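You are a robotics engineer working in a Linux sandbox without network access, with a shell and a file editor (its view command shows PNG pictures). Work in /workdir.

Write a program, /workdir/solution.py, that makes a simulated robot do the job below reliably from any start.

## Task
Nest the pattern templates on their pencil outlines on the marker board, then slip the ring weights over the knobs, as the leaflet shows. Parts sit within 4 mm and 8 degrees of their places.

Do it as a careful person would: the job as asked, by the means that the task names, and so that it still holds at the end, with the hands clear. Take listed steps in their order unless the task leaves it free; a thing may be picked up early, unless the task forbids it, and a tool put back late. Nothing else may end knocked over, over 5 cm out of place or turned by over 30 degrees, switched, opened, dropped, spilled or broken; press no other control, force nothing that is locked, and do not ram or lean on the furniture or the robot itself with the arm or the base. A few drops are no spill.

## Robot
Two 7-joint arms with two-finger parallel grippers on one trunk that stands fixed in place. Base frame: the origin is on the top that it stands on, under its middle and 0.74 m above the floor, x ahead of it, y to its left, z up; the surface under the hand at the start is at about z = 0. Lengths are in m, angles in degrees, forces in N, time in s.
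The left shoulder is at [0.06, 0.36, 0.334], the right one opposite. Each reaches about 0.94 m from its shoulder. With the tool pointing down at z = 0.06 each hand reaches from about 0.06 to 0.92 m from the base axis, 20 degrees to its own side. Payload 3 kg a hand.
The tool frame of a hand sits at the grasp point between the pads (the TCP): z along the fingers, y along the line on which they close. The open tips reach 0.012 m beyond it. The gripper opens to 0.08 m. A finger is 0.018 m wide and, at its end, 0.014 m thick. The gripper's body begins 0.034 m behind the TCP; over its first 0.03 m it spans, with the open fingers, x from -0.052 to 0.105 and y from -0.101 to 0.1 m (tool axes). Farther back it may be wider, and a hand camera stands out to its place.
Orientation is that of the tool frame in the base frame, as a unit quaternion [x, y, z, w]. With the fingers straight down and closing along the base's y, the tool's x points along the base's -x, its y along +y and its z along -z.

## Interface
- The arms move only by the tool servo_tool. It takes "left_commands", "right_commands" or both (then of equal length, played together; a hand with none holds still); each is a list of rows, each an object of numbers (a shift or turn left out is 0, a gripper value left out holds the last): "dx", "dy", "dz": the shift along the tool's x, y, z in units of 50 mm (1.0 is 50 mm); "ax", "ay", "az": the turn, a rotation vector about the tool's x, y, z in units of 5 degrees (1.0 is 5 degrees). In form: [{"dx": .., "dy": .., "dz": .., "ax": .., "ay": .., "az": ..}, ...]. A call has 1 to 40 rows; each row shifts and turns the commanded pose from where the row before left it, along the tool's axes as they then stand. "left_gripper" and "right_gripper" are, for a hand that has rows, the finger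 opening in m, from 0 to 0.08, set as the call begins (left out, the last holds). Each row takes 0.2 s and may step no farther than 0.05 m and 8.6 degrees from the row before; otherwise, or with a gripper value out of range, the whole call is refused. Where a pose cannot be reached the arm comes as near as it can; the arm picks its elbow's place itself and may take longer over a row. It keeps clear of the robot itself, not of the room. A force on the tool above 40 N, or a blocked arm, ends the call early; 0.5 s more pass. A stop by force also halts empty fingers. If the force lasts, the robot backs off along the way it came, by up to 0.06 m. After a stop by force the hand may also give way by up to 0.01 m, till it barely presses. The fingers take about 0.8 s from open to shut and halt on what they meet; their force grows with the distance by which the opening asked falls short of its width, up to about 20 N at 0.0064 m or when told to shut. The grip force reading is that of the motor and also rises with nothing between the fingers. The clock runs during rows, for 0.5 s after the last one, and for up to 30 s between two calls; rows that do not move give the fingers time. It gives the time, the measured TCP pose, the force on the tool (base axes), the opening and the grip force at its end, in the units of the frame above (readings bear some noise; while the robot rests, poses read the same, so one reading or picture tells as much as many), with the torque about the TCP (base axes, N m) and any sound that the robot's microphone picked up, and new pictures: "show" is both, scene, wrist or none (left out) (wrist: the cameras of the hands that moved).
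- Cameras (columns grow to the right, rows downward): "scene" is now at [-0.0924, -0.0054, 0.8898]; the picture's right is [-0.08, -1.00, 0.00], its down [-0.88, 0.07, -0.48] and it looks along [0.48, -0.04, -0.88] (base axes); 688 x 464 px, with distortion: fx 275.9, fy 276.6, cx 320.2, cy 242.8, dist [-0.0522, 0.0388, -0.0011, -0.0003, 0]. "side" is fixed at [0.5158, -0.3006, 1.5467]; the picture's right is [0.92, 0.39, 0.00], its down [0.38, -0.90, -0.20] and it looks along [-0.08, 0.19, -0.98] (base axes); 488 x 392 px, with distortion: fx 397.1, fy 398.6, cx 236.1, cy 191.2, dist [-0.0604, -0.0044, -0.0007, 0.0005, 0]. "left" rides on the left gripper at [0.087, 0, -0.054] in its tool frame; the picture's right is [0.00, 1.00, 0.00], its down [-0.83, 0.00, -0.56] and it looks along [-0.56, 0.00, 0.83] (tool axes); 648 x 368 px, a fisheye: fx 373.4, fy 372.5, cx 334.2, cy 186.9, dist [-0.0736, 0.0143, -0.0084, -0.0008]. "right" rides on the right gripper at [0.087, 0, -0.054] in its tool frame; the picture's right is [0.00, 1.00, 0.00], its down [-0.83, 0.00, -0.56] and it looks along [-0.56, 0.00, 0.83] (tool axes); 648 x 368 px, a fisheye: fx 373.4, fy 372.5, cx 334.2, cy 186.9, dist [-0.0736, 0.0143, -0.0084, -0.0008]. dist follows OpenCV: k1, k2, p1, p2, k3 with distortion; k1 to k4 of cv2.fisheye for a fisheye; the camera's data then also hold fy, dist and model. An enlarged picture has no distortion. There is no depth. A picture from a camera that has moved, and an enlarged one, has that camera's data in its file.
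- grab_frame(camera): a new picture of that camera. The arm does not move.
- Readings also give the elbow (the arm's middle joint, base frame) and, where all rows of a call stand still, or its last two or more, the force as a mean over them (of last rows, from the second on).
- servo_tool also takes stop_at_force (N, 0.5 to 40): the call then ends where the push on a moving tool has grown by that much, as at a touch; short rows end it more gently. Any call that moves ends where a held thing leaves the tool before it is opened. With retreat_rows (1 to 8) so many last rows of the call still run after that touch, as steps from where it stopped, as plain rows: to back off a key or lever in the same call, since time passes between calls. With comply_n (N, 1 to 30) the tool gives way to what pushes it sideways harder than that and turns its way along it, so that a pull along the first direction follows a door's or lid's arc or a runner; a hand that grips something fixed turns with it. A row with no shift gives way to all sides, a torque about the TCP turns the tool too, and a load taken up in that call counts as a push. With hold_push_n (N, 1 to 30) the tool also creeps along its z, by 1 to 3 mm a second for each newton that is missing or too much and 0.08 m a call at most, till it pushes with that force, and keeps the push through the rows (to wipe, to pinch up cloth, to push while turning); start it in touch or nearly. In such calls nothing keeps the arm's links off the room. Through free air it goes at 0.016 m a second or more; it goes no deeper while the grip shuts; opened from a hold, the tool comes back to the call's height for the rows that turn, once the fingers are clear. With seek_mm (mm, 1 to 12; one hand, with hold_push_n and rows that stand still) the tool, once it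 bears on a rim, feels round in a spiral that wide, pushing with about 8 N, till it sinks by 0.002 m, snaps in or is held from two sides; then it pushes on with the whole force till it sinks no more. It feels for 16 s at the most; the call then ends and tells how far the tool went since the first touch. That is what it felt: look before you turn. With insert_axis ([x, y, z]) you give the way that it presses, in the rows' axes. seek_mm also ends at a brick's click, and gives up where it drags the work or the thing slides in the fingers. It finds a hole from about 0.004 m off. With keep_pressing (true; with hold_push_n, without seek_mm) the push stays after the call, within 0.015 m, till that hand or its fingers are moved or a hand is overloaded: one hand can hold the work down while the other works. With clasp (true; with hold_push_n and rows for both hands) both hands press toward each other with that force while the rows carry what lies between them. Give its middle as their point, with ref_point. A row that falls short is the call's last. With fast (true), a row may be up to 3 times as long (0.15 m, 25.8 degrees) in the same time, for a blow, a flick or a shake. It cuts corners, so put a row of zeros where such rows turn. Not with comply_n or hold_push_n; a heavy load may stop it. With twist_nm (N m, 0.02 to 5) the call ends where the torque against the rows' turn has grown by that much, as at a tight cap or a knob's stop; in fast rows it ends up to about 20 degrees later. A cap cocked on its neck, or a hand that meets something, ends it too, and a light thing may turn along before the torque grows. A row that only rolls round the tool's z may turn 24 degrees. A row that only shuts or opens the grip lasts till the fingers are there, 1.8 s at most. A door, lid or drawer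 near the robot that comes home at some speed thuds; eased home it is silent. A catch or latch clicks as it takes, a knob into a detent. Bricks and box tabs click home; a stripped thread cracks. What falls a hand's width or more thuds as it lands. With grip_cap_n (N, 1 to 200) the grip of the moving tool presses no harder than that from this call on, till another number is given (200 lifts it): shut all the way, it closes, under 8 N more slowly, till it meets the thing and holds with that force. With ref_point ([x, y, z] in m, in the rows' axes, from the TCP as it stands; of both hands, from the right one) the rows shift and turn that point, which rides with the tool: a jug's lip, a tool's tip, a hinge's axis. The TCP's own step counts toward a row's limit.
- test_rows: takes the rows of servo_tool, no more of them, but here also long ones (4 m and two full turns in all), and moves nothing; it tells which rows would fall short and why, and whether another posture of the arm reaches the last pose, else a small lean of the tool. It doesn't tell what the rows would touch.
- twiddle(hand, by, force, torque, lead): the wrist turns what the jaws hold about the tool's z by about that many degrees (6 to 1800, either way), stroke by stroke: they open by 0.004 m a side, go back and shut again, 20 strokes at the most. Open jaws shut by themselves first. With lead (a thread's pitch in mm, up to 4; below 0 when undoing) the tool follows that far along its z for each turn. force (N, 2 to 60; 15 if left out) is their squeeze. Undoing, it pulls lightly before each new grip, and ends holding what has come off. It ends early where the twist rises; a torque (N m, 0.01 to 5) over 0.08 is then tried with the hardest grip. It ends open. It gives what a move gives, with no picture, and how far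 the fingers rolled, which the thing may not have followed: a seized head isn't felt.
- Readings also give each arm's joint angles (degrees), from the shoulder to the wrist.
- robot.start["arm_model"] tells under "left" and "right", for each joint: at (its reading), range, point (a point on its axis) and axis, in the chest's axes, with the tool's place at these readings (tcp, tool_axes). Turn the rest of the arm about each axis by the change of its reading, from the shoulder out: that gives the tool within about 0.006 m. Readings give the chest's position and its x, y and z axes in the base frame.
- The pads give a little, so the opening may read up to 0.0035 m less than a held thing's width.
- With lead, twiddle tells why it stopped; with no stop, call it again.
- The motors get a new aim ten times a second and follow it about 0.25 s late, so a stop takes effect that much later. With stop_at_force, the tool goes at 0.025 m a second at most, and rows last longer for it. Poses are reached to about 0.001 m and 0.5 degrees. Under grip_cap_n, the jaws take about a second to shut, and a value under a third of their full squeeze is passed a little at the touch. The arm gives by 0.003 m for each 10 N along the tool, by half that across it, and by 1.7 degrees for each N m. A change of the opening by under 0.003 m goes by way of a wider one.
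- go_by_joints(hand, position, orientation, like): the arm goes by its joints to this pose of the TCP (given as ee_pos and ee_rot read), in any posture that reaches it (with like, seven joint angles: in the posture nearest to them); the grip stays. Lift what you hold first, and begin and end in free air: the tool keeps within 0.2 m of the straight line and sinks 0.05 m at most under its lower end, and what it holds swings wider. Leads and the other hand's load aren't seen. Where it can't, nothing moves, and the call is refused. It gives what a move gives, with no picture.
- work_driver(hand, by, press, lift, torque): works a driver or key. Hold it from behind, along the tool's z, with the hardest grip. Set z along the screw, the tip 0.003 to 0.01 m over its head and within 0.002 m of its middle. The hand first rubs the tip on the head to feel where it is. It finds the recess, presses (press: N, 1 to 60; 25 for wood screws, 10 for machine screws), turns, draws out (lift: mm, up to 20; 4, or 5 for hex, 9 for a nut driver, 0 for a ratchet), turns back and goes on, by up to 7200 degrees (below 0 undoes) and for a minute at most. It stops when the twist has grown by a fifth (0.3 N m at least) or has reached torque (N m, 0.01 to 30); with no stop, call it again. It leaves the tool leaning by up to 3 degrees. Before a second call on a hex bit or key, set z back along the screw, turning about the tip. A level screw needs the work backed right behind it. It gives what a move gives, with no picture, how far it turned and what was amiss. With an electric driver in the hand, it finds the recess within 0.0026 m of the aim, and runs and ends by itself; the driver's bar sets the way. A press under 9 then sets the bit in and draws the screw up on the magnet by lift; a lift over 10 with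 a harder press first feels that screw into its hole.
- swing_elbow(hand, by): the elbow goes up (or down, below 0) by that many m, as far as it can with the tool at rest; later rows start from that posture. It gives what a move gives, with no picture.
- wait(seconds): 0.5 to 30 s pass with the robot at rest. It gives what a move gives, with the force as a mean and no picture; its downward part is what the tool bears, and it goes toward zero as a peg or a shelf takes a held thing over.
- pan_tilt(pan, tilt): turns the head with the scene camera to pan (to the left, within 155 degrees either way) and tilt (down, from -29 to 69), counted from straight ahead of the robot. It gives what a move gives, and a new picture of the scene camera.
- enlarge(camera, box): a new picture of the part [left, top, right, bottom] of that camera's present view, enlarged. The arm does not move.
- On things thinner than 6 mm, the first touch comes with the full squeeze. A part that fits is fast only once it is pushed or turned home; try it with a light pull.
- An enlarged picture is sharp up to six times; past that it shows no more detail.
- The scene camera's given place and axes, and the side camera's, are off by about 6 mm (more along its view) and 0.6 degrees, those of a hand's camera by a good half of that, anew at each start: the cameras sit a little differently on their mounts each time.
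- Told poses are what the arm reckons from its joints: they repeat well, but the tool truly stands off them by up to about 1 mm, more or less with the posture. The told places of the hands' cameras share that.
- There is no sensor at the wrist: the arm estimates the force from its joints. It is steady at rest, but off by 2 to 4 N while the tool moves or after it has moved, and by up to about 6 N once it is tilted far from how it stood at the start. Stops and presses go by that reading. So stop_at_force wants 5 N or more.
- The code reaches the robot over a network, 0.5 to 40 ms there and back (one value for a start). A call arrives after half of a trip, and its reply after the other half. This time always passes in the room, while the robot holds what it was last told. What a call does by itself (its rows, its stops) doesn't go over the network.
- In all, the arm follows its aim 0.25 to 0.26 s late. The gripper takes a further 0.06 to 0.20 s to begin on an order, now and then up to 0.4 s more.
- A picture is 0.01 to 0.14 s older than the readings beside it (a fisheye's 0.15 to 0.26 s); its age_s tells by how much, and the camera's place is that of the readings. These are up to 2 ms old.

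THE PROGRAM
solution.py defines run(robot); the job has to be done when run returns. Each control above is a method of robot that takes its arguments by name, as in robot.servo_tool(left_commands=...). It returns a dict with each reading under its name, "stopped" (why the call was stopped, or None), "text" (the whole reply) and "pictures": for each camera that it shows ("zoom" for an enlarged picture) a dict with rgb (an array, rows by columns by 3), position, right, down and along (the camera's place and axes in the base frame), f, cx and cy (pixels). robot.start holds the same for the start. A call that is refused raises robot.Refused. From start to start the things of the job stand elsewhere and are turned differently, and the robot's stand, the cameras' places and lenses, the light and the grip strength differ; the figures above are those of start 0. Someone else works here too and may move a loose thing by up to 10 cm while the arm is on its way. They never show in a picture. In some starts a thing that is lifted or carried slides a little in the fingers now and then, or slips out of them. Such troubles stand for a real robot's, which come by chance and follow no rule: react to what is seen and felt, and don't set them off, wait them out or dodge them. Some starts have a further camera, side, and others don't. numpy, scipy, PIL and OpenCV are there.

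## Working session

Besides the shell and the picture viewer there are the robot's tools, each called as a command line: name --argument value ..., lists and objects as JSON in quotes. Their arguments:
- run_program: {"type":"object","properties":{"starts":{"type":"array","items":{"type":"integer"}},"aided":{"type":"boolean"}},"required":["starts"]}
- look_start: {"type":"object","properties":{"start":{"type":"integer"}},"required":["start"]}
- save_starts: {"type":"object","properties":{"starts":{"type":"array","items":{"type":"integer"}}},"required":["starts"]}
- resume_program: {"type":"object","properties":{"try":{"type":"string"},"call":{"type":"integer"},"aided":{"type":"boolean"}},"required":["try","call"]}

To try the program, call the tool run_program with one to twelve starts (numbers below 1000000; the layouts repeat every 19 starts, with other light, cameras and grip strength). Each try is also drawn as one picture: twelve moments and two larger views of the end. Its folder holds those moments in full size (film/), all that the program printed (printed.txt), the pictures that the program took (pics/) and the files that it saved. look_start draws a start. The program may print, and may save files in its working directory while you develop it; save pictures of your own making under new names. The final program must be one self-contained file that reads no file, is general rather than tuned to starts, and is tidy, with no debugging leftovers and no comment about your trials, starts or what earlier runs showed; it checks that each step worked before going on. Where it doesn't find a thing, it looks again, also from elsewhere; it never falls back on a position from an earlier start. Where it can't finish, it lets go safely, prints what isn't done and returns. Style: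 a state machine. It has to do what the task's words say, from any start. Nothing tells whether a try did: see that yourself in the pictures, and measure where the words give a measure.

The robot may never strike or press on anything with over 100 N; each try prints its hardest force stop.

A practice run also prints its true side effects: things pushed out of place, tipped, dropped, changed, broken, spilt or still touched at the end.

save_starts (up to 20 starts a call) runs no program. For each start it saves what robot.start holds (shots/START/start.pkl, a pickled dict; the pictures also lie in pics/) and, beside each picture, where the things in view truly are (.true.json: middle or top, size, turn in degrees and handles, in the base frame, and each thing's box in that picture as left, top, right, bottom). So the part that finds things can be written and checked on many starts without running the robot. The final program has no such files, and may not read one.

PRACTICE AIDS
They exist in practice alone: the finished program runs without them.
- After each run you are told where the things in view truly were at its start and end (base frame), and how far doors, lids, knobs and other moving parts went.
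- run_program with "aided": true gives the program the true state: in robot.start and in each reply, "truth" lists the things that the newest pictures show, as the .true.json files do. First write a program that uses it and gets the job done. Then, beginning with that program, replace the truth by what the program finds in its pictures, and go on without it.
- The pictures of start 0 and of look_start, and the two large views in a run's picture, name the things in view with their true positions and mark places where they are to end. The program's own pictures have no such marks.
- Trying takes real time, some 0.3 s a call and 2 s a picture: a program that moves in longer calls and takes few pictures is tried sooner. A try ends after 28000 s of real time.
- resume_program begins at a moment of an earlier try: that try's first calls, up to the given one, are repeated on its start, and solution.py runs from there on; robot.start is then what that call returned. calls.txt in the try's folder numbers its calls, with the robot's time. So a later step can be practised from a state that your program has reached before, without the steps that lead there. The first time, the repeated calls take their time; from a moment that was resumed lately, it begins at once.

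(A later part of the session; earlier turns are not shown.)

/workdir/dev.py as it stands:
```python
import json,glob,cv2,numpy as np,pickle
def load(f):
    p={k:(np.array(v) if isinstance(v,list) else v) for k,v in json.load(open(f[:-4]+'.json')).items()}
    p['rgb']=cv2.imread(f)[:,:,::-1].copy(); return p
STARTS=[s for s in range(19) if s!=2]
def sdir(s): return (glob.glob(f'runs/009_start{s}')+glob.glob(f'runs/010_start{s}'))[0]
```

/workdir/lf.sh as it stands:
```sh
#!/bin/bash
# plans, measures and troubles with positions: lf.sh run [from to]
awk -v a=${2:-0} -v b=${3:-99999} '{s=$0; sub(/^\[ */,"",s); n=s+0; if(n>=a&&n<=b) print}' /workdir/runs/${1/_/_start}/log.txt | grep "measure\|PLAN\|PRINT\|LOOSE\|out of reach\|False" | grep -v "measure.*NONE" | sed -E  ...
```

```bash
cd /workdir && cat src/c_motion.py
```

```text
# ------------------------------------------------------------------------------ the arms, the room

UPPER_ARM, FOREARM, ELBOW_OFFSET = 0.316, 0.384, 0.0825
WRIST_TO_TOOL = np.array([-0.088, 0, 0.207])
JOINT_OFFSETS = {3: (ELBOW_OFFSET, 0, UPPER_ARM), 4: (-ELBOW_OFFSET, 0, FOREARM), 6: WRIST_TO_TOOL}
COLUMN_RADIUS, COLUMN_OFFSET = 0.096, np.array([5 * MM, -7.5 * MM])
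SHOULDER_HUBS, HUB_RADIUS = np.array([(0, 0.07, 0), (0, -0.07, 0)]), 0.07
WIDE_OPEN = 0.08
GRIP_GAP, TRAVEL_GAP = 2 * MM, 9 * MM
KNOB_TOP_Z = PAPER_Z + FLAP.height
CARRY_Z = KNOB_TOP_Z + 14 * MM
TOUCH_FORCE = 10


def spheres_along(*rods):
    """Spheres, as rows of x, y, z and radius, that fill rods given by their two ends and radius."""
    return np.vstack([np.linspace((*a, r), (*b, r), 1 + int(np.ceil(np.linalg.norm(np.subtract(a, b)) / r)))
                      for a, b, r in rods])


def carried(poses, spheres):
    centres = apply(poses, spheres[:, :3])
    return np.concatenate([centres, np.broadcast_to(spheres[:, 3:], centres.shape[:-1] + (1,))], -1)


LINKS = {
    1: spheres_along(((0, 0.04, 0.07), (0, 0, 0.17), 0.06)),
    2: spheres_along(((0, 0, 0.216), (0, 0, 0.256), 0.06), ((0.0825, 0.02, 0.316), (0.0825, 0.06, 0.316), 0.06)),
    3: spheres_along(((0, -0.02, 0), (0, -0.06, 0), 0.06), ((-0.0825, 0, 0.06), (-0.0825, 0, 0.1), 0.062)),
    4: spheres_along(((0, 0, -0.22), (0, 0.04, -0.185), 0.06), ((0, 0.08, -0.13), (0, 0.095, -0.06), 0.042),
                     ((0, 0.055, 0), (0, 0.075, 0), 0.062)),
    5: spheres_along(((0, 0, 0), (-0.04, 0, 0), 0.052), ((-0.08, 0, 0.01), (-0.08, 0, -0.035), 0.055)),
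}
HAND_BODY = spheres_along(
    *(((x, -0.092, -0.048), (x, 0.092, -0.048), 0.013) for x in (-0.008, 0.008)),
    ((0, -0.078, -0.072), (0, 0.078, -0.072), 0.028), ((0, -0.075, -0.095), (0, 0.075, -0.095), 0.032),
    ((0, -0.07, -0.13), (0, 0.07, -0.13), 0.037), ((0, 0, -0.13), (0, 0, -0.16), 0.048),
    *(((-0.043, y, -0.061), (-0.043, y, -0.08), 0.013) for y in (-0.007, 0.007)),
    ((0.03, 0, -0.1), (0.08, 0, -0.078), 0.013), ((0.094, -0.002, -0.072), (0.094, 0.002, -0.072), 0.021))
HAND_BOUNDS = spheres_along(((0.01, -0.03, -0.06), (0.01, 0.03, -0.06), 0.105))


def hand_spheres(width):
    rods = [rod for x, s in product((-0.0055, 0.0055), (-1, 1)) for rod in (
        ((x, s * (width / 2 + 0.004), 0.006), (x, s * (width / 2 + 0.011), 0.006), 0.004),
        ((x, s * (width / 2 + 0.009), -0.002), (x, s * (width / 2 + 0.021), -0.028), 0.006))]
    return np.vstack([HAND_BODY, spheres_along(*rods)])


def part_spheres(kind):
    """Spheres that fill a part's plate."""
    border = border_points(kind.outline[::1 + len(kind.outline) // 20], 9 * MM)[0]
    points = np.vstack([border, 0.7 * border[::2], 0.35 * border[::3]])
    return at_height(at_height(points, 2 * MM), 2 * MM)


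def outside_both(a, b):
    """The distance from a body that is the overlap of two, from the distances along their normals."""
    return np.hypot(np.maximum(a, 0), np.maximum(b, 0)) + np.minimum(np.maximum(a, b), 0)


def easiest_route(nodes, effort, free):
    """The nodes that lead from the first to the second by free legs, or None."""
    cleared = set()
    for liking_for_short_legs in np.linspace(1, 5, 500):
        route, before = [1], dijkstra(effort ** liking_for_short_legs, indices=0, return_predecessors=True)[1]
        while route[0] > 0:
            route.insert(0, before[route[0]])
        if route[0] < 0:
            break
        for a, b in zip(route, route[1:]):
            if (a, b) not in cleared and not free(nodes[a], nodes[b]):
                effort[a, b] = effort[b, a] = np.inf
                break
            cleared.add((a, b))
        else:
            return nodes[route[1:]]
    return None


class Room:
    """What the arms keep clear of. The table stands in a corner, with a side table to its right."""
    CELL, CORNER, SHAPE = 1.5 * MM, np.array([-0.25, -1.0]), (1334, 800)

    def __init__(self, table, half_size, leaflet, trays):
        self.table, self.half_size, self.leaflet, self.trays = table, half_size, leaflet, trays
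        self.layers = {}

    def table_outline(self):
        return apply(self.table, at_height(rectangle(*self.half_size), 0))[:, :2]

    def leaflet_corners(self):
        ridge = [(LEAFLET_HEIGHT / np.tan(LEAFLET_SLOPE), y, LEAFLET_HEIGHT) for y in LEAFLET_FOOT[1:3, 1]]
        return apply(self.leaflet, np.vstack([at_height(LEAFLET_FOOT, 0), ridge]))

    def floor(self, board, point, parts=()):
        """The height of the surface under a point."""
        surfaces = [(part.plate(), part.plate()[:, 2].mean()) for part in parts if part.kind is not RING]
        surfaces += [(apply(board, at_height(BOARD_INSIDE, 0)), PAPER_Z), (apply(board, at_height(BOARD_OUTSIDE, 0)), FRAME_Z)]
        surfaces += [(tray, TRAY_FLOOR_Z) for tray in self.trays]
        return next((z for outline, z in surfaces if distance_outside(outline[:, :2], [point])[0] < 2 * MM), 0.0)

    def furnish(self, board, parts):
        """Map, for each height, the distance to the things on the table that are so high."""
        frame = [apply(board, at_height(outline, 0)) for outline in (BOARD_OUTSIDE, BOARD_INSIDE)]
        shapes = [(frame, FRAME_Z), (frame[:1], PAPER_Z)]
        for tray in self.trays:
            inner = tray + unit(tray.mean(0) - tray) * TRAY_RIM_WIDTH * np.sqrt(2)
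            shapes += [([tray, inner], TRAY_RIM_Z), ([tray], TRAY_FLOOR_Z)]
        for part in parts:
            plate, handle = part.plate(), part.handle()
            hull = cv2.convexHull(handle[:, :2].astype(np.float32))[:, 0]
            shapes += [([plate], plate[:, 2].mean()), ([hull], handle[:, 2].max())]
        masks = {}
        for outlines, height in shapes:
            mask = masks.setdefault(round(height, 3), np.ones(self.SHAPE, np.uint8))
            corners = [np.round((o[:, :2] - self.CORNER) / self.CELL * 16).astype(np.int32) for o in outlines]
            cv2.fillPoly(mask, corners, 0, shift=4)
        self.layers = {z: self.CELL * cv2.distanceTransform(mask, cv2.DIST_L2, 5) for z, mask in masks.items()}

    def fixtures_gap(self, points):
        """The distance from the walls, the side table's things, the leaflet and the camera post."""
        x, y, z = np.moveaxis(apply(np.linalg.inv(self.table), points), -1, 0)
        gaps = [self.half_size[0] - x, self.half_size[1] - y, outside_both(y + self.half_size[1] + 0.04, z - 0.15)]
        x, y, z = np.moveaxis(apply(np.linalg.inv(self.leaflet), points), -1, 0)
        face = np.maximum(z * np.cos(LEAFLET_SLOPE) - x * np.sin(LEAFLET_SLOPE), z - LEAFLET_HEIGHT)
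        gaps.append(outside_both(face, np.abs(y) - LEAFLET_FOOT[0, 1]))
        x, y, z = np.moveaxis(points, -1, 0)
        clamp = np.minimum(outside_both(np.abs(x) - 0.08, np.abs(y) - 0.026), np.hypot(x, y) - 0.048)
        gaps += [outside_both(clamp, z - 0.112), np.hypot(np.maximum(x, 0), y) - 0.025]
        return np.min(gaps, 0) - 4 * MM

    def gap(self, spheres, headroom):
        """How far each sphere stays from all things but those that it passes over by the headroom."""
        points, radii = spheres[..., :3], spheres[..., 3]
        gaps = self.fixtures_gap(points)
        low = points[..., 2] - radii < max(self.layers, default=0) + headroom
        z, lowest = points[low, 2], (points[..., 2] - radii)[low]
        column, row = np.clip(np.round((points[low, :2] - self.CORNER) / self.CELL).astype(int),
                              0, np.array(self.SHAPE[::-1]) - 1).T
        nearest = np.where(lowest < headroom, np.minimum(gaps[low], z), gaps[low])
        for height, distances in self.layers.items():
            distance = np.hypot(distances[row, column], np.maximum(z - height, 0))
            nearest = np.where(lowest < height + headroom, np.minimum(nearest, distance), nearest)
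        gaps[low] = nearest
        return gaps - radii


class Arm:
    """One arm: its kinematics, its last readings and its simple moves."""

    def __init__(self, robot, side):
        model = robot.start["arm_model"][side]
        self.robot, self.side = robot, side
        self.shoulder = np.array(robot.start["chest position"]) + model["point"][0]
        self.column = self.shoulder[:2] + COLUMN_OFFSET * (1, np.sign(self.shoulder[1]))
        self.mirror = np.sign(model["axis"][0][2])
        self.signs = np.where(np.arange(7) % 2, 1, self.mirror)
        self.lowest, self.highest = np.radians(model["range"]).T
        self.camera = Camera(robot.start["pictures"][side])
        self.other = None
        self.load = np.zeros((0, 4))
        self.unreached = []
        self.note(robot.start)
        self.parking, self.commanded = self.posture, self.tool

    def frames(self, postures):
        frames, frame = [], make_pose(np.eye(3), self.shoulder)
        for joint, angles in enumerate((postures * self.signs).T):
            frame = frame @ make_pose(rot(2 - joint % 2, angles), JOINT_OFFSETS.get(joint, (0, 0, 0)))
            frames.append(frame)
        return frames

    def solve(self, tools, rolls, flipped):
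        """The joint angles for tool poses, given the last joint and the wrist's side; NaN if there are none."""
        wrist = tools[..., :3, :3] @ rot(2, -rolls * self.mirror)
        reach = tools[..., :3, 3] - wrist @ WRIST_TO_TOOL - self.shoulder
        upper, fore = np.hypot(UPPER_ARM, ELBOW_OFFSET), np.hypot(FOREARM, ELBOW_OFFSET)
        with np.errstate(invalid="ignore", divide="ignore"):
            elbow = (np.arccos((np.sum(reach ** 2, -1) - upper ** 2 - fore ** 2) / (2 * upper * fore))
                     + np.arctan2(ELBOW_OFFSET, UPPER_ARM) + np.arctan2(ELBOW_OFFSET, FOREARM))
            across = ELBOW_OFFSET * (np.cos(elbow) - 1) - UPPER_ARM * np.sin(elbow)
            along = ELBOW_OFFSET * np.sin(elbow) + UPPER_ARM * np.cos(elbow) + FOREARM
            x, y, z = np.moveaxis(np.einsum("...ji,...j->...i", wrist, reach), -1, 0)
            twist = np.arcsin(-y / across)
            twist = np.where(flipped, np.copysign(np.pi, twist) - twist, twist)
            bend = (np.arctan2(across * np.cos(twist), along) - np.arctan2(x, z) + np.pi / 2) % (2 * np.pi) - np.pi / 2
            ball = wrist @ rot(1, -bend) @ rot(2, -twist) @ rot(1, -elbow)
            way = np.copysign(1, -ball[..., 2, 0])
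            angles = (np.arctan2(way * ball[..., 1, 2], way * ball[..., 0, 2]), way * np.arccos(ball[..., 2, 2]),
                      np.arctan2(way * ball[..., 2, 1], -way * ball[..., 2, 0]), elbow, twist, bend, rolls * self.mirror)
        return np.stack(np.broadcast_arrays(*angles), -1) * self.signs

    def strain(self, postures):
        """How awkward postures are; infinite at the limits of the joints."""
        spare = np.minimum(postures - self.lowest, self.highest - postures)
        strain = np.sum(ramp(spare, 25 * DEG, 3 * DEG) ** 2, -1) + np.abs(postures[..., [2, 4]]) @ (0.7, 0.5)
        strain += 4 * ramp(np.abs(postures[..., 4]), 60 * DEG, 120 * DEG) + 4 * np.sin(postures[..., 1:3]).prod(-1) ** 2
        strain += 3 * ramp(postures[..., 5], 8 * DEG, -15 * DEG) + 2 * ramp(postures[..., 3], 166 * DEG, 170 * DEG)
        for posture in self.unreached:
            strain += 3 * ramp(np.linalg.norm(postures - posture, axis=-1), 45 * DEG, 0)
        return np.where((spare > 3 * DEG).all(-1), strain, np.inf)

    def bodies(self, postures):
        """The spheres of the links, and the poses of the tool."""
        frames = self.frames(postures)
        links = [carried(frames[joint], spheres * (1, self.mirror, 1, 1)) for joint, spheres in LINKS.items()]
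        return np.concatenate(links, -2), frames[-1]

    def gaps(self, room, spheres, headroom, own_column=True):
        """How far each sphere stays from the room, the columns and the parked other arm."""
        points, distances = spheres[..., :3], []
        for arm in [self.other, self][:1 + own_column]:
            off_axis = np.linalg.norm(points[..., :2] - arm.column, axis=-1)
            radius = COLUMN_RADIUS + (arm is not self) * np.where(points[..., 2] > 0.2, 0.05, 0.01)
            distances.append(outside_both(off_axis - radius, points[..., 2] - 0.5))
        links, tool = self.other.bodies(self.other.parking)
        other = np.vstack([links, carried(tool, HAND_BOUNDS)])
        distances.append((cdist(points.reshape(-1, 3), other[:, :3]) - other[:, 3] - 0.02).min(1).reshape(off_axis.shape))
        return np.minimum(room.gap(spheres, headroom), np.min(distances, 0) - spheres[..., 3])

    def link_gaps(self, room, postures):
        """How far each sphere of the links stays from all things, the arm's own shoulder among them."""
        links, forearm = self.bodies(postures)[0], slice(-len(LINKS[4]) - len(LINKS[5]), None)
        gaps = self.gaps(room, links, TRAVEL_GAP, own_column=False)
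        hubs = apply(self.frames(postures)[0], SHOULDER_HUBS)
        from_hubs = np.linalg.norm(links[:, forearm, None, :3] - hubs[:, None], axis=-1).min(-1)
        gaps[:, forearm] = np.minimum(gaps[:, forearm], from_hubs - links[:, forearm, 3] - HUB_RADIUS)
        return gaps

    def travel_gaps(self, room, postures):
        """The centres of all spheres of the arm and its load in these postures, and their gaps."""
        links, tools = self.bodies(postures)
        hand = carried(tools, np.vstack([hand_spheres(self.width), self.load]))
        spheres = np.hstack([hand, links])
        gaps = np.hstack([self.gaps(room, hand, TRAVEL_GAP), self.link_gaps(room, postures)])
        return spheres[..., :3], np.minimum(gaps, spheres[..., 2] - spheres[..., 3] - KNOB_TOP_Z)

    def best_postures(self, room, tools, width, lift=0.0):
        """For each tool pose, the cost of coming down to it by the lift, and the posture to begin in."""
        costs, postures = np.full(len(tools), np.inf), np.zeros((len(tools), 7))
        gaps = np.min([self.gaps(room, carried(raised(tools, height), hand_spheres(width)), GRIP_GAP).min(1)
                       for height in {0.0, lift}], 0)
        toward = np.einsum("nji,nj->ni", tools[:, :3, :3], self.shoulder - tools[:, :3, 3])
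        rolls = np.arange(0, 360, 7.5) * DEG - self.mirror * np.arctan2(toward[:, 1], toward[:, 0])[:, None]
        rolls = (rolls - self.lowest[6]) % (2 * np.pi) + self.lowest[6]
        index, roll, flipped = np.nonzero(np.broadcast_to(gaps[:, None, None] > GRIP_GAP, rolls.shape + (2,)))
        down, up = (self.solve(raised(tools[index], height), rolls[index, roll], flipped) for height in (0.0, lift))
        strain = np.maximum(self.strain(down), self.strain(up))
        keep = (strain < 10) & (np.abs(up - down)[:, 3:].max(1) < 30 * DEG)
        if keep.any():
            index, down, up = index[keep], down[keep], up[keep]
            link_gaps = np.min([self.link_gaps(room, end).min(1) for end in (down, up)], 0)
            cost = strain[keep] + 2 * ramp(gaps[index], 0.02, GRIP_GAP) ** 2 + 3 * ramp(link_gaps, 0.05, 0.01) ** 2
            cost[link_gaps < 0.01] = np.inf
            worst_first = np.argsort(-cost)
            costs[index[worst_first]], postures[index[worst_first]] = cost[worst_first], up[worst_first]
        return costs, postures

    def path(self, room, goal, random):
        """Postures to go through on the way to a posture, each in free reach of the one before."""
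        ends = np.array([self.posture, goal])
        (end_points, end_gaps), end_tools = self.travel_gaps(room, ends), self.frames(ends)[-1]

        def free(a, b):
            postures = np.linspace(a, b, 2 + int(np.abs(b - a) @ (0.7, 0.7, 0.5, 0.5, 0.3, 0.3, 0.15) / 0.012))
            tools = self.frames(postures)[-1]
            swerve = np.linalg.norm(tools[:, :3, 3] - np.linspace(*tools[[0, -1], :3, 3], len(tools)), axis=1)
            tips = (tools[:, 2, :3] @ end_tools[:, 2, :3].T).max(1).min() < np.cos(20 * DEG)
            if swerve.max() > 0.12 or (tips and len(self.load)):
                return False
            points, gaps = self.travel_gaps(room, postures)
            near_end = 1 - ramp(np.linalg.norm(points[:, None] - end_points, axis=-1), 0, 0.1) ** 2
            return (gaps > TRAVEL_GAP - (near_end * np.maximum(TRAVEL_GAP + MM - end_gaps, 0)).max(1)).all()

        if free(*ends):
            return [goal]
        for _ in range(3):
            nodes = np.vstack([ends, self.stopovers(room, ends, random)])
            heights = self.frames(nodes)[-1][:, 2, 3] * (len(self.load) > 0)
            effort = cdist(nodes, nodes, w=(1, 1, 0.6, 1, 0.5, 0.5, 0.3)) + 0.15 + 4 * (heights + heights[:, None])
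            route = easiest_route(nodes, effort, free)
            if route is not None:
                return route
        raise Trouble(f"no free way for the {self.side} arm")

    def stopovers(self, room, ends, random, count=200):
        """Free postures between two others, and close to each."""
        tools, shares = self.frames(ends)[-1], random.random((count, 1))
        turns = random.uniform(-np.pi, np.pi, count) * random.choice((0.25, 1), count)
        vias = make_pose(rot(2, turns) @ tools[np.arange(count) % 2, :3, :3], tools[0, :3, 3] * shares + tools[1, :3, 3] * (1 - shares))
        vias[:, :3, 3] += np.c_[random.normal(0, 0.09, (count, 2)), random.exponential(0.02 if len(self.load) else 0.05, count)]
        vias = np.vstack([vias] + [raised(tools, height) for height in (0.02, 0.07, 0.15, 0.25)])
        costs, postures = self.best_postures(room, vias, self.width)
        jolted = np.repeat(ends, 40, 0) + random.normal(0, 1, (80, 7)) * random.uniform(2, 10, (80, 1)) * DEG
        nodes = np.vstack([postures[np.isfinite(costs)], jolted[np.isfinite(self.strain(jolted))]])
        return nodes[self.travel_gaps(room, nodes)[1].min(1) > TRAVEL_GAP]

    def droop(self, tools):
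        """How far the load hangs under the height that it is carried at, at the most, in these tool poses."""
        spheres = carried(tools, self.load)
        return np.max(CARRY_Z - spheres[..., 2] + spheres[..., 3], initial=0.0)

    def way_out(self, room, lift):
        """The nearest pose, just off the table, from which the load rises clear of anything that overhangs it."""
        steps = np.vstack([circle(distance, 12) for distance in (0, 0.01, 0.02, 0.03, 0.04)])
        tools = np.array([flat_pose(*step, 2 * MM) @ self.tool for step in steps])
        rises = self.gaps(room, carried(raised(tools, lift), self.load), 0).min(1) > 0
        slides = np.minimum(room.gap(carried(tools, self.load), 0).min(1),
                            self.gaps(room, carried(tools, hand_spheres(self.width)), 0).min(1)) > 0
        return tools[0 if rises[0] else np.argmax(rises & slides)]

    def note(self, reply):
        self.posture = np.radians(reply[self.side + "_joint angles"])
        self.tool = make_pose(Rotation.from_quat(reply[self.side + "_ee_rot"]).as_matrix(), reply[self.side + "_ee_pos"])
        self.width = reply[self.side + "_gripper_width"]

    def note_move(self, reply, goal):
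        """Take the readings after a move; tells why it fell short, if it did."""
        self.note(reply)
        distance, angle = difference(self.tool, goal)
        reason = reply["stopped"] or ("out of reach" if distance > 5 * MM or angle > 3 * DEG else None)
        self.commanded = self.tool if reason or "out of reach" in reply["text"] else goal
        return reason

    def check_arrival(self, reply, goal):
        reason = self.note_move(reply, goal)
        if reason:
            raise Trouble(f"the {self.side} arm did not finish its move ({reason})")

    def go(self, posture, splits=3):
        """Go to a posture by the joints; a way that is refused is tried in halves."""
        goal = self.frames(posture)[-1]
        try:
            reply = self.robot.go_by_joints(hand=self.side, position=goal[:3, 3].tolist(), like=np.degrees(posture).tolist(),
                                            orientation=Rotation.from_matrix(goal[:3, :3]).as_quat().tolist())
        except self.robot.Refused:
            if not splits:
                raise
            for stop in ((self.posture + posture) / 2, posture):
                self.go(stop, splits - 1)
        else:
            self.check_arrival(reply, goal)

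    def rows(self, legs):
        """Servo rows in straight lines through poses, each given with the longest step toward it."""
        rows, pose = [], self.commanded
        for goal, step in legs:
            distance, angle = difference(pose, goal)
            count = int(np.clip(np.ceil(max(distance, 0.15 * angle) / step), 1, 40 // len(legs)))
            turn = Rotation.from_matrix(pose[:3, :3].T @ goal[:3, :3]).as_rotvec() / count
            for done in range(count):
                shift = (goal - pose)[:3, 3] @ pose[:3, :3] @ Rotation.from_rotvec(turn * done).as_matrix() / count
                rows.append(dict(zip(("dx", "dy", "dz", "ax", "ay", "az"), np.r_[shift / 0.05, turn / DEG / 5].tolist())))
            pose = goal
        return {self.side + "_commands": rows}

    def servo(self, *legs, **options):
        self.check_arrival(self.robot.servo_tool(**self.rows(legs), **options), legs[-1][0])

    def ease(self, *legs):
        """Go slowly through poses, as far as the arm reaches or until there is a light touch."""
        self.note_move(self.robot.servo_tool(**self.rows(legs), stop_at_force=TOUCH_FORCE), legs[-1][0])

    def made_good(self, aim, share=1.0):
        """The pose to command for a share of the way to an aim, given how the arm now stands off its command."""
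        change = np.linalg.solve(self.tool, aim)
        turn = Rotation.from_rotvec(share * Rotation.from_matrix(change[:3, :3]).as_rotvec())
        return self.commanded @ make_pose(turn.as_matrix(), share * change[:3, 3])

    def set_fingers(self, width):
        still = {self.side + "_commands": [{"dx": 0.0}] * 3, self.side + "_gripper": float(width)}
        self.note(self.robot.servo_tool(**still))

    def rest(self, seconds=0.5):
        self.note(self.robot.wait(seconds=seconds))

    def look(self, points=None):
        """Come to rest and take an enlarged picture of these points, or a wide one."""
        self.rest()
        camera = self.camera
        box = (camera.wide_box() if points is None else
               camera.box_around(apply(np.linalg.inv(self.tool @ CAMERA_ON_TOOL @ camera.mount), points)))
        return View(self.robot.enlarge(camera=self.side, box=box)["pictures"]["zoom"], camera, self.tool[:3, 3], self.width)
```

```bash
cd /workdir && sed -n 298,324p src/d_job.py; cat src/a_model.py
```

```text
            view = arm.look(part.surroundings(0.06))
            slot.seat = slot.pose
            self.loose.remove(part)
            self.inspected &= any((other.kind is RING) == (slot.kind is RING) for other in self.open_slots())
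            if not self.check_seat(view, self.sight_board(view), slot, 2.2 * MM):
                raise Trouble(f"the {part.kind.name} does not sit in its place")
            self.setbacks = self.moves_aside = 0
        return State.CHOOSE

    def inspect(self):
        arm = self.plan.arm if self.plan else self.arms[0]
        self.furnish()
        self.view_board(arm, 0, 30 * DEG, 0.32)
        arm.set_fingers(WIDE_OPEN)
        view = arm.look(self.board.outline(1.1))
        board = self.sight_board(view)
        room_needed = any(slot.kind is not RING for slot in self.open_slots())
        tolerance = (3 if not room_needed else 2.2 if self.setbacks < 3 else 1.5) * MM
        out = [slot for slot in self.board.slots if slot.seat is not None and not self.check_seat(view, board, slot, tolerance)]
        for slot, below in product(self.board.slots, out):
            if slot.kind is RING and difference(slot.pose, below.pose)[0] < 0.01:
                slot.seat = None
        if out:
            raise Trouble(f"the {out[0].kind.name} is out of its place")
        self.inspected = True
        return State.CHOOSE

"""Nest the pattern templates on the marker board, then slip the ring weights over the knobs.

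The hand cameras are calibrated on the board's pencil outlines. Each part is then found, measured
where it lies, in the fingers and in its place, and moved along paths that are checked against a
model of the room. Lengths are in metres and angles in radians; poses are 4 x 4 matrices.
"""
from dataclasses import dataclass, replace
from enum import Enum, auto
from itertools import product

import cv2
import numpy as np
from scipy.ndimage import gaussian_filter1d
from scipy.sparse.csgraph import dijkstra
from scipy.spatial.distance import cdist
from scipy.spatial.transform import Rotation

MM, DEG = 0.001, np.pi / 180


class Trouble(Exception):
    """A step did not work."""


# ---------------------------------------------------------------------------------------- geometry

def rot(axis, angle):
    """Rotation matrices about the x (0), y (1) or z (2) axis."""
    angle = np.asarray(angle, float)
    matrix = np.zeros(angle.shape + (3, 3))
    i, j = (axis + 1) % 3, (axis + 2) % 3
    matrix[..., axis, axis] = 1
    matrix[..., i, i] = matrix[..., j, j] = np.cos(angle)
    matrix[..., j, i] = np.sin(angle)
    matrix[..., i, j] = -np.sin(angle)
    return matrix


def make_pose(rotation, position=(0, 0, 0)):
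    pose = np.zeros(np.shape(rotation)[:-2] + (4, 4))
    pose[..., :3, :3], pose[..., :3, 3], pose[..., 3, 3] = rotation, position, 1
    return pose


def flat_pose(x, y, z=0.0, yaw=0.0):
    return make_pose(rot(2, yaw), (x, y, z))


def hand_down(yaw, lean):
    """The tool pointing down with its camera toward yaw and its top leaning away from the camera."""
    return make_pose(rot(2, yaw) @ rot(1, -np.asarray(lean)) @ np.diag([1.0, -1, -1]))


def nudge(change):
    """The poses given by shifts along, and then turns about, x, y and z."""
    change = np.asarray(change)
    return make_pose(rot(0, change[..., 3]) @ rot(1, change[..., 4]) @ rot(2, change[..., 5]), change[..., :3])


def raised(pose, height):
    return flat_pose(0, 0, height) @ pose


def apply(pose, points):
    return points @ np.swapaxes(pose[..., :3, :3], -1, -2) + pose[..., None, :3, 3]


def at_height(points, z):
    return np.concatenate([points, np.full(np.shape(points)[:-1] + (1,), z)], -1)


def yaw_of(pose):
    return np.arctan2(pose[1, 0] - pose[0, 1], pose[0, 0] + pose[1, 1])


def tilt_of(pose):
    return np.arccos(np.clip(pose[2, 2], -1, 1))


def difference(a, b):
    """The distance and the angle between two poses."""
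    angle = np.arccos(np.clip((np.sum(a[:3, :3] * b[:3, :3]) - 1) / 2, -1, 1))
    return np.linalg.norm(a[:3, 3] - b[:3, 3]), angle


def unit(vectors):
    return vectors / np.maximum(np.linalg.norm(vectors, axis=-1, keepdims=True), 1e-12)


def ramp(value, zero, one):
    return np.clip((value - zero) / (one - zero), 0, 1)


def rectangle(half_x, half_y):
    return np.array([(half_x, half_y), (-half_x, half_y), (-half_x, -half_y), (half_x, -half_y)])


def circle(radius, count=24):
    angles = np.arange(count) * 2 * np.pi / count
    return radius * np.c_[np.cos(angles), np.sin(angles)]


def border_points(outline, spacing):
    """Points along a counter-clockwise outline, and the outward normals there."""
    points, normals = [], []
    for a, b in zip(outline, np.roll(outline, -1, 0)):
        count = max(1, round(np.linalg.norm(b - a) / spacing))
        points.append(a + (b - a) * (np.arange(count)[:, None] + 0.5) / count)
        normals.append(np.tile(unit(b - a)[::-1] * (1, -1), (count, 1)))
    return np.vstack(points), np.vstack(normals)


def distance_outside(outline, points):
    """The distance of each point from an outline, negative inside it."""
    contour = (outline / MM).astype(np.float32)
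    return -MM * np.array([cv2.pointPolygonTest(contour, (p[0] / MM, p[1] / MM), True) for p in points])


# --------------------------------------------------------------------------- the parts and the job

@dataclass(frozen=True, eq=False)
class Kind:
    """A kind of part. Its frame is on its underside, on the axis of the knob or bore."""
    name: str
    colour: str
    outline: np.ndarray
    grip_width: float = 14 * MM
    thickness: float = 4 * MM
    height: float = 30 * MM
    symmetry: int = 1

    @property
    def radius(self):
        return np.linalg.norm(self.outline, axis=1).max()

    def misfit(self, a, b):
        """How far apart the corners of the part lie in two poses, seen from above."""
        corners = at_height(self.outline, 0)
        return np.linalg.norm((apply(a, corners) - apply(b, corners))[:, :2], axis=1).max()


def millimetres(*points):
    return np.array(points, float) * MM


FLAP = Kind("pocket flap", "tan", millimetres(
    (67.5, 29.5), (-67.5, 29.5), (-67.5, -1.3), (-38, -29.5), (38, -29.5), (67.5, -1.3)))
PLACKET = Kind("placket", "tan", millimetres((-85, 20), (-85, -20), (68, -20), (85, 0), (68, 20)))
VENT = Kind("vent gusset", "orange", millimetres((9, 26), (-18, 0), (9, -26)), grip_width=10 * MM)
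DIAMOND = Kind("diamond gusset", "orange", circle(27 * MM, 4), symmetry=4)
CUFF = Kind("cuff", "blue", millimetres((90, 30), (-90, 30), (-90, -18), (-78, -30), (78, -30), (90, -18)))
TAB = Kind("sleeve tab", "blue", millimetres((57, 20), (-59, 20), (-42, 0), (-59, -20), (57, -20)))
ZIP = Kind("zip guard", "blue", millimetres(*(circle(1)[:13] * (45, 38) - (0, 8)), (-45, -30), (45, -30)))
RING = Kind("ring weight", "black", circle(20.6 * MM, 80), 42 * MM, 14 * MM, 14 * MM, symmetry=36)
KINDS = (FLAP, PLACKET, VENT, DIAMOND, CUFF, TAB, ZIP, RING)

BOARD_OUTSIDE, BOARD_INSIDE = rectangle(0.1502, 0.1262), rectangle(0.1383, 0.1143)
PAPER_Z, FRAME_Z = 8.8 * MM, 13 * MM
TRAY_OUTSIDE, TRAY_FLOOR_Z, TRAY_RIM_Z, TRAY_RIM_WIDTH = rectangle(0.135, 0.160), 6 * MM, 12 * MM, 8 * MM
LEAFLET_FOOT, LEAFLET_HEIGHT, LEAFLET_SLOPE = rectangle(0.1, 0.21) + (0.1, 0), 0.265, 60 * DEG

# The leaflet's steps: kind, x and y of the knob in mm and turn in degrees, the board's ruler at -y.
LEAFLET_STEPS = (
    ((FLAP, -68.5, -82.5, 180), (FLAP, 68.5, -82.5, 180)),
    ((VENT, -127, -52, 180), (VENT, 127, -52, 0), (DIAMOND, 0, -52, 0)),
    ((FLAP, -68.5, -21.5, 0), (FLAP, 68.5, -21.5, 0)),
    ((ZIP, 91, 40, 0), (CUFF, -46, 40, 0)),
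    ((TAB, 79, 92, 0), (PLACKET, -51, 92, 0)),
    ((RING, -68.5, -82.5, 0), (RING, 68.5, -82.5, 0), (RING, -68.5, -21.5, 0), (RING, 68.5, -21.5, 0),
     (RING, -46, 40, 0)),
)


@dataclass(eq=False)
class Part:
    kind: Kind
    pose: np.ndarray
    certainty: float = 1.0

    def plate(self, z=None):
        return apply(self.pose, at_height(self.kind.outline, self.kind.thickness if z is None else z))

    def handle(self):
        """Points round the top and the foot of what the fingers hold: the knob, or the whole ring."""
        rim = circle(self.kind.grip_width / 2, 16)
        foot = 0 if self.kind is RING else self.kind.thickness
        return apply(self.pose, np.vstack([at_height(rim, self.kind.height), at_height(rim, foot)]))

    def surroundings(self, margin):
        return apply(self.pose, at_height(self.kind.outline + margin * unit(self.kind.outline), 0))

    def overlaps(self, outline):
        own, other = self.plate()[:, :2], outline[:, :2]
        return min(distance_outside(a, border_points(b, 5 * MM)[0]).min() for a, b in ((own, other), (other, own))) < -3 * MM

    def lies_on(self, other):
        return self.pose[2, 3] > other.pose[2, 3] + MM and self.overlaps(other.plate())


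@dataclass(eq=False)
class Slot:
    """A place on the board and, once it is filled, the measured pose of its part; both in the board's frame."""
    kind: Kind
    pose: np.ndarray
    step: int
    seat: np.ndarray = None


def leaflet_slots():
    return [Slot(kind, flat_pose(x * MM, y * MM, PAPER_Z + FLAP.thickness * (kind is RING), turn * DEG), step)
            for step, entries in enumerate(LEAFLET_STEPS, 2) for kind, x, y, turn in entries]
```

```bash
cd /workdir && cat tmeas.py; cat src/z_dev.py; python3 vc.py 021_21 380 387 395 399
```

```text
# redo recognise+measure for all 'rec' cases whose first flat fit was poor
from vc import *
import re,types
for d in sys.argv[1:]:
    R=Run(d)
    for i,c in enumerate(R.cases):
        if c['what']=='rec' and i+1<len(R.cases) and R.cases[i+1]['n']==c['n']:
            firsts=[x for x in R.cases[i+1:i+3] if x['n']==c['n'] and x['what']=='part']
            if max(x['args'][-1] for x in firsts)>.85: continue
            v=R.view(c); a=c['args']; others=[P(x) for x in a[3]]
            sc,p=recognise(v,[KN[k] for k in a[0]],a[1],a[2],others)
            J=types.SimpleNamespace(parts=lambda without=None:others,board=types.SimpleNamespace(pose=None),room=types.SimpleNamespace(floor=lambda *x:firsts[0]['args'][0][1][2,3]))
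            m=Job.measure(J,v,p); print(d,c['n'],p.kind.name[:5],round(sc,2),round(max(x['args'][-1] for x in firsts),2),m and (round(m.certainty,2),p6(m.pose).round(1)))
# ---- DEV HOOKS
import pickle as _pickle, time as _time, traceback as _tb, builtins as _bi, sys as _sys
np.set_printoptions(precision=2, suppress=True, linewidth=200)
_D = dict(n=0, t0=_time.time(), rec=[], cases=[], t=0, log=None, save=True)
def _log(*a):
    _bi.print(f"[{_D['n']:3d} {_D['t']:5.0f}s r{_time.time()-_D['t0']:4.0f} c{_time.process_time():4.0f}]", *a, file=_D['log'], flush=True)
def print(*a):
    _log('PRINT', *a); _bi.print(*a)
def _p6(T):
    return f"{T[:3,3]*1000} {np.degrees(Rotation.from_matrix(T[:3,:3]).as_euler('ZYX'))[::-1]}"
def _rel(a, b): return _p6(np.linalg.solve(a, b))
class _Spy:
    def __init__(s, robot): s.r = robot; s.start = robot.start; s.Refused = robot.Refused
    def __getattr__(s, name):
        def f(**k):
            try: r = getattr(s.r, name)(**k)
            except s.Refused as e:
                _D['rec'].append((name, k, str(e))); _log('REFUSED', name, e, *((np.array(k['position']) * 1000, np.round(k['like'])) if 'like' in k else ())); raise
            _D['n'] += 1; _D['t'] = r.get('t', _D['t'])
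            _D['rec'].append((name, k, {a: ({c: {x: y for x, y in p.items() if x != 'rgb'} for c, p in b.items()} if a == 'pictures' else b) for a, b in r.items()}))
            ex = [l for l in r['text'].split('\n') if not l.startswith(('left_', 'right_', 'chest', 't:', 'head', 'left joints', 'right joints', 'truth', 'stops so', 'stopped'))]
            if name != 'enlarge' and (ex or r['stopped']): _log('   ', name, r['stopped'], ex)
            if name == 'go_by_joints':
                h = k['hand']; _log('    go', h, np.array(k['position']) * 1000, np.round(k['like']), 'dq', np.abs(np.array(r[h + '_joint angles']) - k['like']).max().round(1))
            return r
        return f
_vi = View.__init__
def _vinit(s, picture, camera, at, w):
    _vi(s, picture, camera, at, w); s.n, s.w, s.cal = _D['n'], w, camera.calibrated
View.__init__ = _vinit
def _case(v, what, *a):
    _D['cases'].append(dict(what=what, at=v.tool[:3, 3], n=v.n, w=v.w, cal=v.cal, mount=v.camera.mount, stretch=v.camera.stretch, tint=v.camera.tint, state=_D.get('state'), args=a))
def _ps(parts): return [(p.kind.name, p.pose) for p in parts]
_sk = seek_part
def seek_part(view, part, spreads, others=()):
    _D['inseek'] = True; pose, sup = _sk(view, part, spreads, others); _D['inseek'] = False
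    _case(view, 'seek', _ps([part])[0], spreads, _ps(others), pose, sup)
    _log(f'    SEEK v{view.n} sup {sup:.2f} d', _rel(part.pose, pose))
    return pose, sup
_tp = track_part
def track_part(view, part, spreads, reaches, others=()):
    pose, sup = _tp(view, part, spreads, reaches, others)
    if not _D.get('inseek'):
        _case(view, 'part', _ps([part])[0], spreads, reaches, _ps(others), pose, sup); _D.setdefault('sups', []).append(round(float(sup), 2))
        if spreads == GRIPPED: _log(f'    load v{view.n} sup {sup:.2f} d', _rel(part.pose, pose))
    return pose, sup
_ms = Job.measure
def _meas(s, view, part):
    _D['sups'] = []; p = _ms(s, view, part)
    _log(f'    measure v{view.n} {part.kind.name}', _D['sups'][:2], f"face {_D.pop('face', -1):.2f}", max(_D['sups'][2:], default=''), 'NONE' if p is None else f'c {p.certainty:.2f} d ' + _rel(part.pose, p.pose) + ' at ' + _p6(p.pose)); return p
Job.measure = _meas
_bt = Board.track
def _btrack(s, view, pose, spreads, reaches, others=()):
    p, sup = _bt(s, view, pose, spreads, reaches, others)
    _case(view, 'board', pose, spreads, reaches, _ps(others), [x.seat for x in s.slots], p, sup)
    _log(f'    board v{view.n} sup {sup:.2f} d', _rel(pose, p))
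    return p, sup
Board.track = _btrack
_bc = Board.calibrate
def _bcal(s, views, poses):
    p, e = _bc(s, views, poses); _log('    CAL', _p6(p), f'err {e*1000:.2f} mount', _p6(views[0].camera.mount), (views[0].camera.stretch - 1) * 100); return p, e
Board.calibrate = _bcal
_rg = recognise
def recognise(view, kinds, middle, radius, others=()):
    sc, p = _rg(view, kinds, middle, radius, others)
    _case(view, 'rec', [k.name for k in kinds], middle, radius, _ps(others))
    _log(f'    recognise v{view.n}', kinds[0].colour, middle * 1000, f'{sc:.2f}', p and (p.kind.name, _p6(p.pose))); return sc, p
_sl = Job.sight_place
def _sload(s, v, part):
    g = _sl(s, v, part); _D['goal'] = g; _log('    LOAD vs goal', _rel(g, part.pose), f'misfit {part.kind.misfit(g, part.pose)*1000:.2f} w {s.plan.arm.width*1000:.1f} F', _D['rec'][-2][2][s.plan.arm.side + '_force'][2]); return g
Job.sight_place = _sload
_se = Job.settle
def _settle(s):
    n = _D['n']; r = _se(s); _log('    SETTLE', r, _D['n'] - n, _rel(_D['goal'], s.plan.arm.tool @ s.held), f'h {(s.plan.arm.tool @ s.held - s.plan.goal)[2, 3]*1000:.1f}'); return r
Job.settle = _settle
_fs = face_share
def face_share(*a):
    _D['face'] = r = _fs(*a); return r
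_cs = Job.check_seat
def _cseat(s, view, board, slot, tol):
    _D['sups'] = []; ok = _cs(s, view, board, slot, tol)
    _log('    SEAT', slot.kind.name, _D['sups'], f"face {_D.pop('face', -1):.2f}", ok and (_rel(slot.pose, slot.seat) + f' misfit {slot.kind.misfit(slot.pose, slot.seat)*1000:.2f}')); return ok
Job.check_seat = _cseat
_ca = Arm.check_arrival
def _carr(s, reply, goal):
    _ca(s, reply, goal)
    if difference(s.tool, goal)[0] > 0.001 or difference(s.tool, goal)[1] > 0.6 * DEG: _log('    arrival', _rel(goal, s.tool))
Arm.check_arrival = _carr
def _wrap(st):
    f = getattr(Job, st.name.lower())
    def g(s):
        _D['state'] = st.name; _log(st.name); r = f(s)
        if st is State.CHOOSE and r is State.APPROACH:
            p = s.plan; _log(f'  PLAN {p.part.kind.name} {p.arm.side} cost {p.cost:.2f} lean {np.degrees(np.arcsin(p.grip[2,0])):.0f}', 'from', p.part.pose[:3, 3] * 1000, 'to', p.goal[:2, 3] * 1000, 'slot' if p.slot else 'DRAG' if p.by_bore else 'SPARE', np.degrees(p.posture).round())
        if st is State.SURVEY: _log('  board', _p6(s.board.pose), 'leaflet', _p6(s.room.leaflet), 'table', s.room.table_outline()[0] * 1000, len(s.room.trays))
        if st is State.FIND_PARTS: _log('  LOOSE', len(s.loose), sorted(p.kind.name[:4] for p in s.loose))
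        return r
    setattr(Job, st.name.lower(), g)
for _s in State:
    if _s is not State.DONE: _wrap(_s)
def run(robot):
    _D['log'] = open('log.txt', 'w') if _D['save'] else _sys.stdout
    try: Job(_Spy(robot)).run()
    except Exception: print(_tb.format_exc())
    if _D['save']:
        st = dict(robot.start); st['pictures'] = {k: v for k, v in st['pictures'].items() if k in ('left', 'right')}
        _pickle.dump((st, _D['rec'], _D['cases']), open('rec.pkl', 'wb'))
380 part 0.84 65 73 [442.46 -45.92   0.     0.     0.   -84.  ]
387 seek 0.99 71 71 [440.2  -48.29  11.39  -9.88   0.3  -83.1 ]
395 seek 0.84 79 80 [439.83 -46.89  10.34  -5.88  -1.4  -85.37]
399 seek 0.84 79 80 [439.23 -46.32  11.35  -6.79  -1.7  -86.03]
```

View /tmp/a.png

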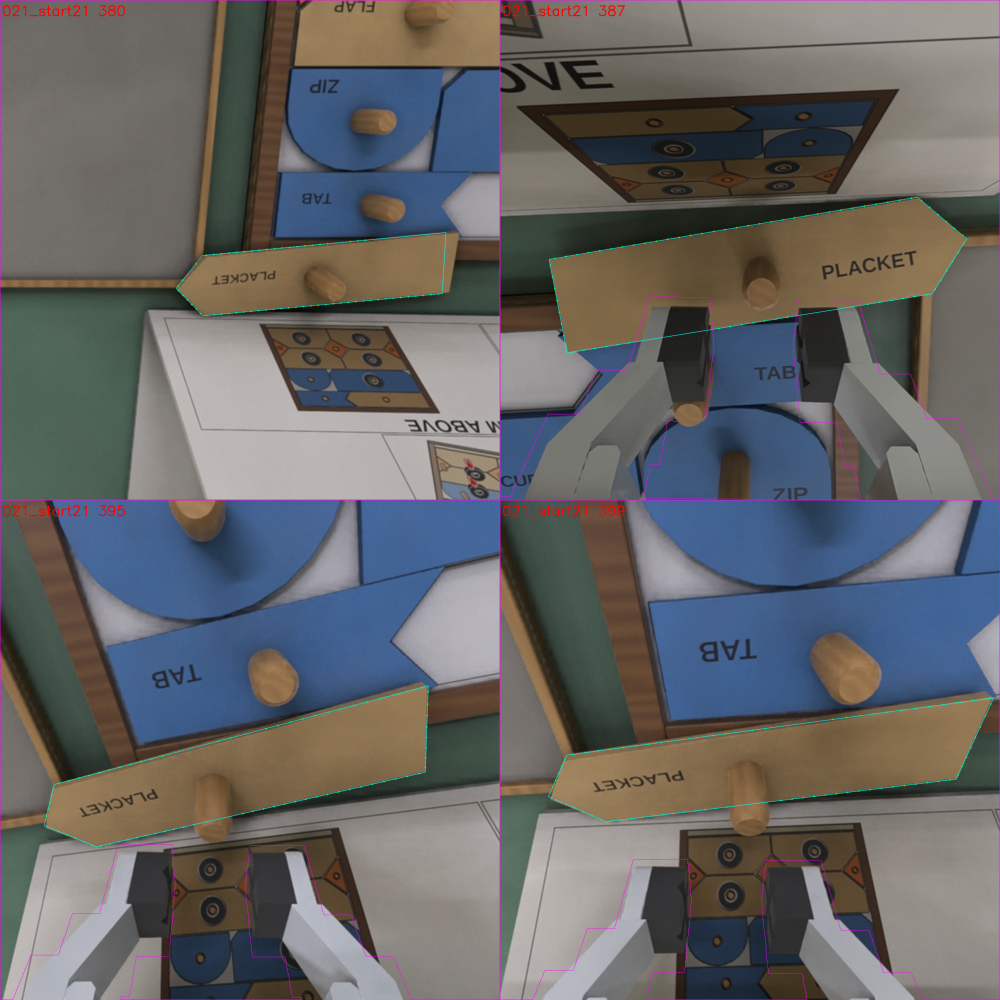

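```bash
cd /workdir && ./lf.sh 021_21 360 460 | cut -c1-220
```

```text
360 go_by_joints stopped (right hand): the held thing left the tool
360 PRINT CARRY: the right arm  (stopped (right hand): the held thing left the tool
380 measure v380 placket [0.84, 0.7] face 1.0 c 0.8 at [442.4 -45.9 0.] [0. 0. -84.]
382 LOOSE 6 ['plac', 'ring', 'ring', 'ring', 'ring', 'ring']
382 PLAN placket left cost 3.9 lean 22 from [442.4 -45.9 0.] to [542.3 -345.] SPARE [37. 26. 7. 128. -65. 19. -80.]
387 measure v387 placket [0.58, 0.4] face 1.0 c 0.7 at [440.2 -48.2 11.3] [-9.8 0.3 -83.1]
387 PLAN placket right cost 1.5 lean 0 from [440.2 -48.2 11.3] to [571.8 -292.7] SPARE [25. 22. 13. 132. 1. 35. 49.]
395 measure v395 placket [0.66, 0.6] face 1.0 c 0.6 at [447.3 -57.6 -0.] [-0. -0. -84.4]
395 PLAN placket right cost 1.8 lean 0 from [447.3 -57.6 -0.] to [527.2 -357.2] SPARE [38. 20. -0. 138. -0. 22. 42.]
399 measure v399 placket [0.65, 0.4] face 1.0 c 0.6 at [448.5 -55.7 0.] [0. -0. -84.6]
400 PRINT GRASP: the right arm  (stopped in row 5 (right hand): the force on the tool changed by as much as was asked
423 LOOSE 6 ['plac', 'ring', 'ring', 'ring', 'ring', 'ring']
423 PLAN placket right cost 2.4 lean 0 from [448.5 -55.7 0.] to [528.7 -298.5] SPARE [38. 20. -0. 138. -0. 22. 33.]
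427 measure v427 placket [0.63, 0.4] face 1.0 c 0.6 at [447.0 -56.6 3.2] [-3.9 1.2 -83.4]
427 PLAN placket right cost 2.5 lean 0 from [447.0 -56.6 3.2] to [535.8 -288.3] SPARE [29. 20. 8. 136. 0. 26. 40.]
431 measure v431 placket [0.64, 0.4] face 1.0 c 0.6 at [448.0 -57.7 -0.] [-0. 0. -84.6]
431 PLAN placket left cost 3.8 lean 22 from [448.0 -57.7 -0.] to [547.0 -335.2] SPARE [43. 27. 3. 126. -56. 22. -77.]
438 measure v438 placket [0.11, 0.0] face 1.0 c 0.7 at [440.2 -50.5 11.1] [-10.2 0.1 -83.1]
438 PRINT CHOOSE: no grip for the placket is clear
460 LOOSE 6 ['plac', 'ring', 'ring', 'ring', 'ring', 'ring']
460 PRINT CHOOSE: no grip for the placket is clear
```

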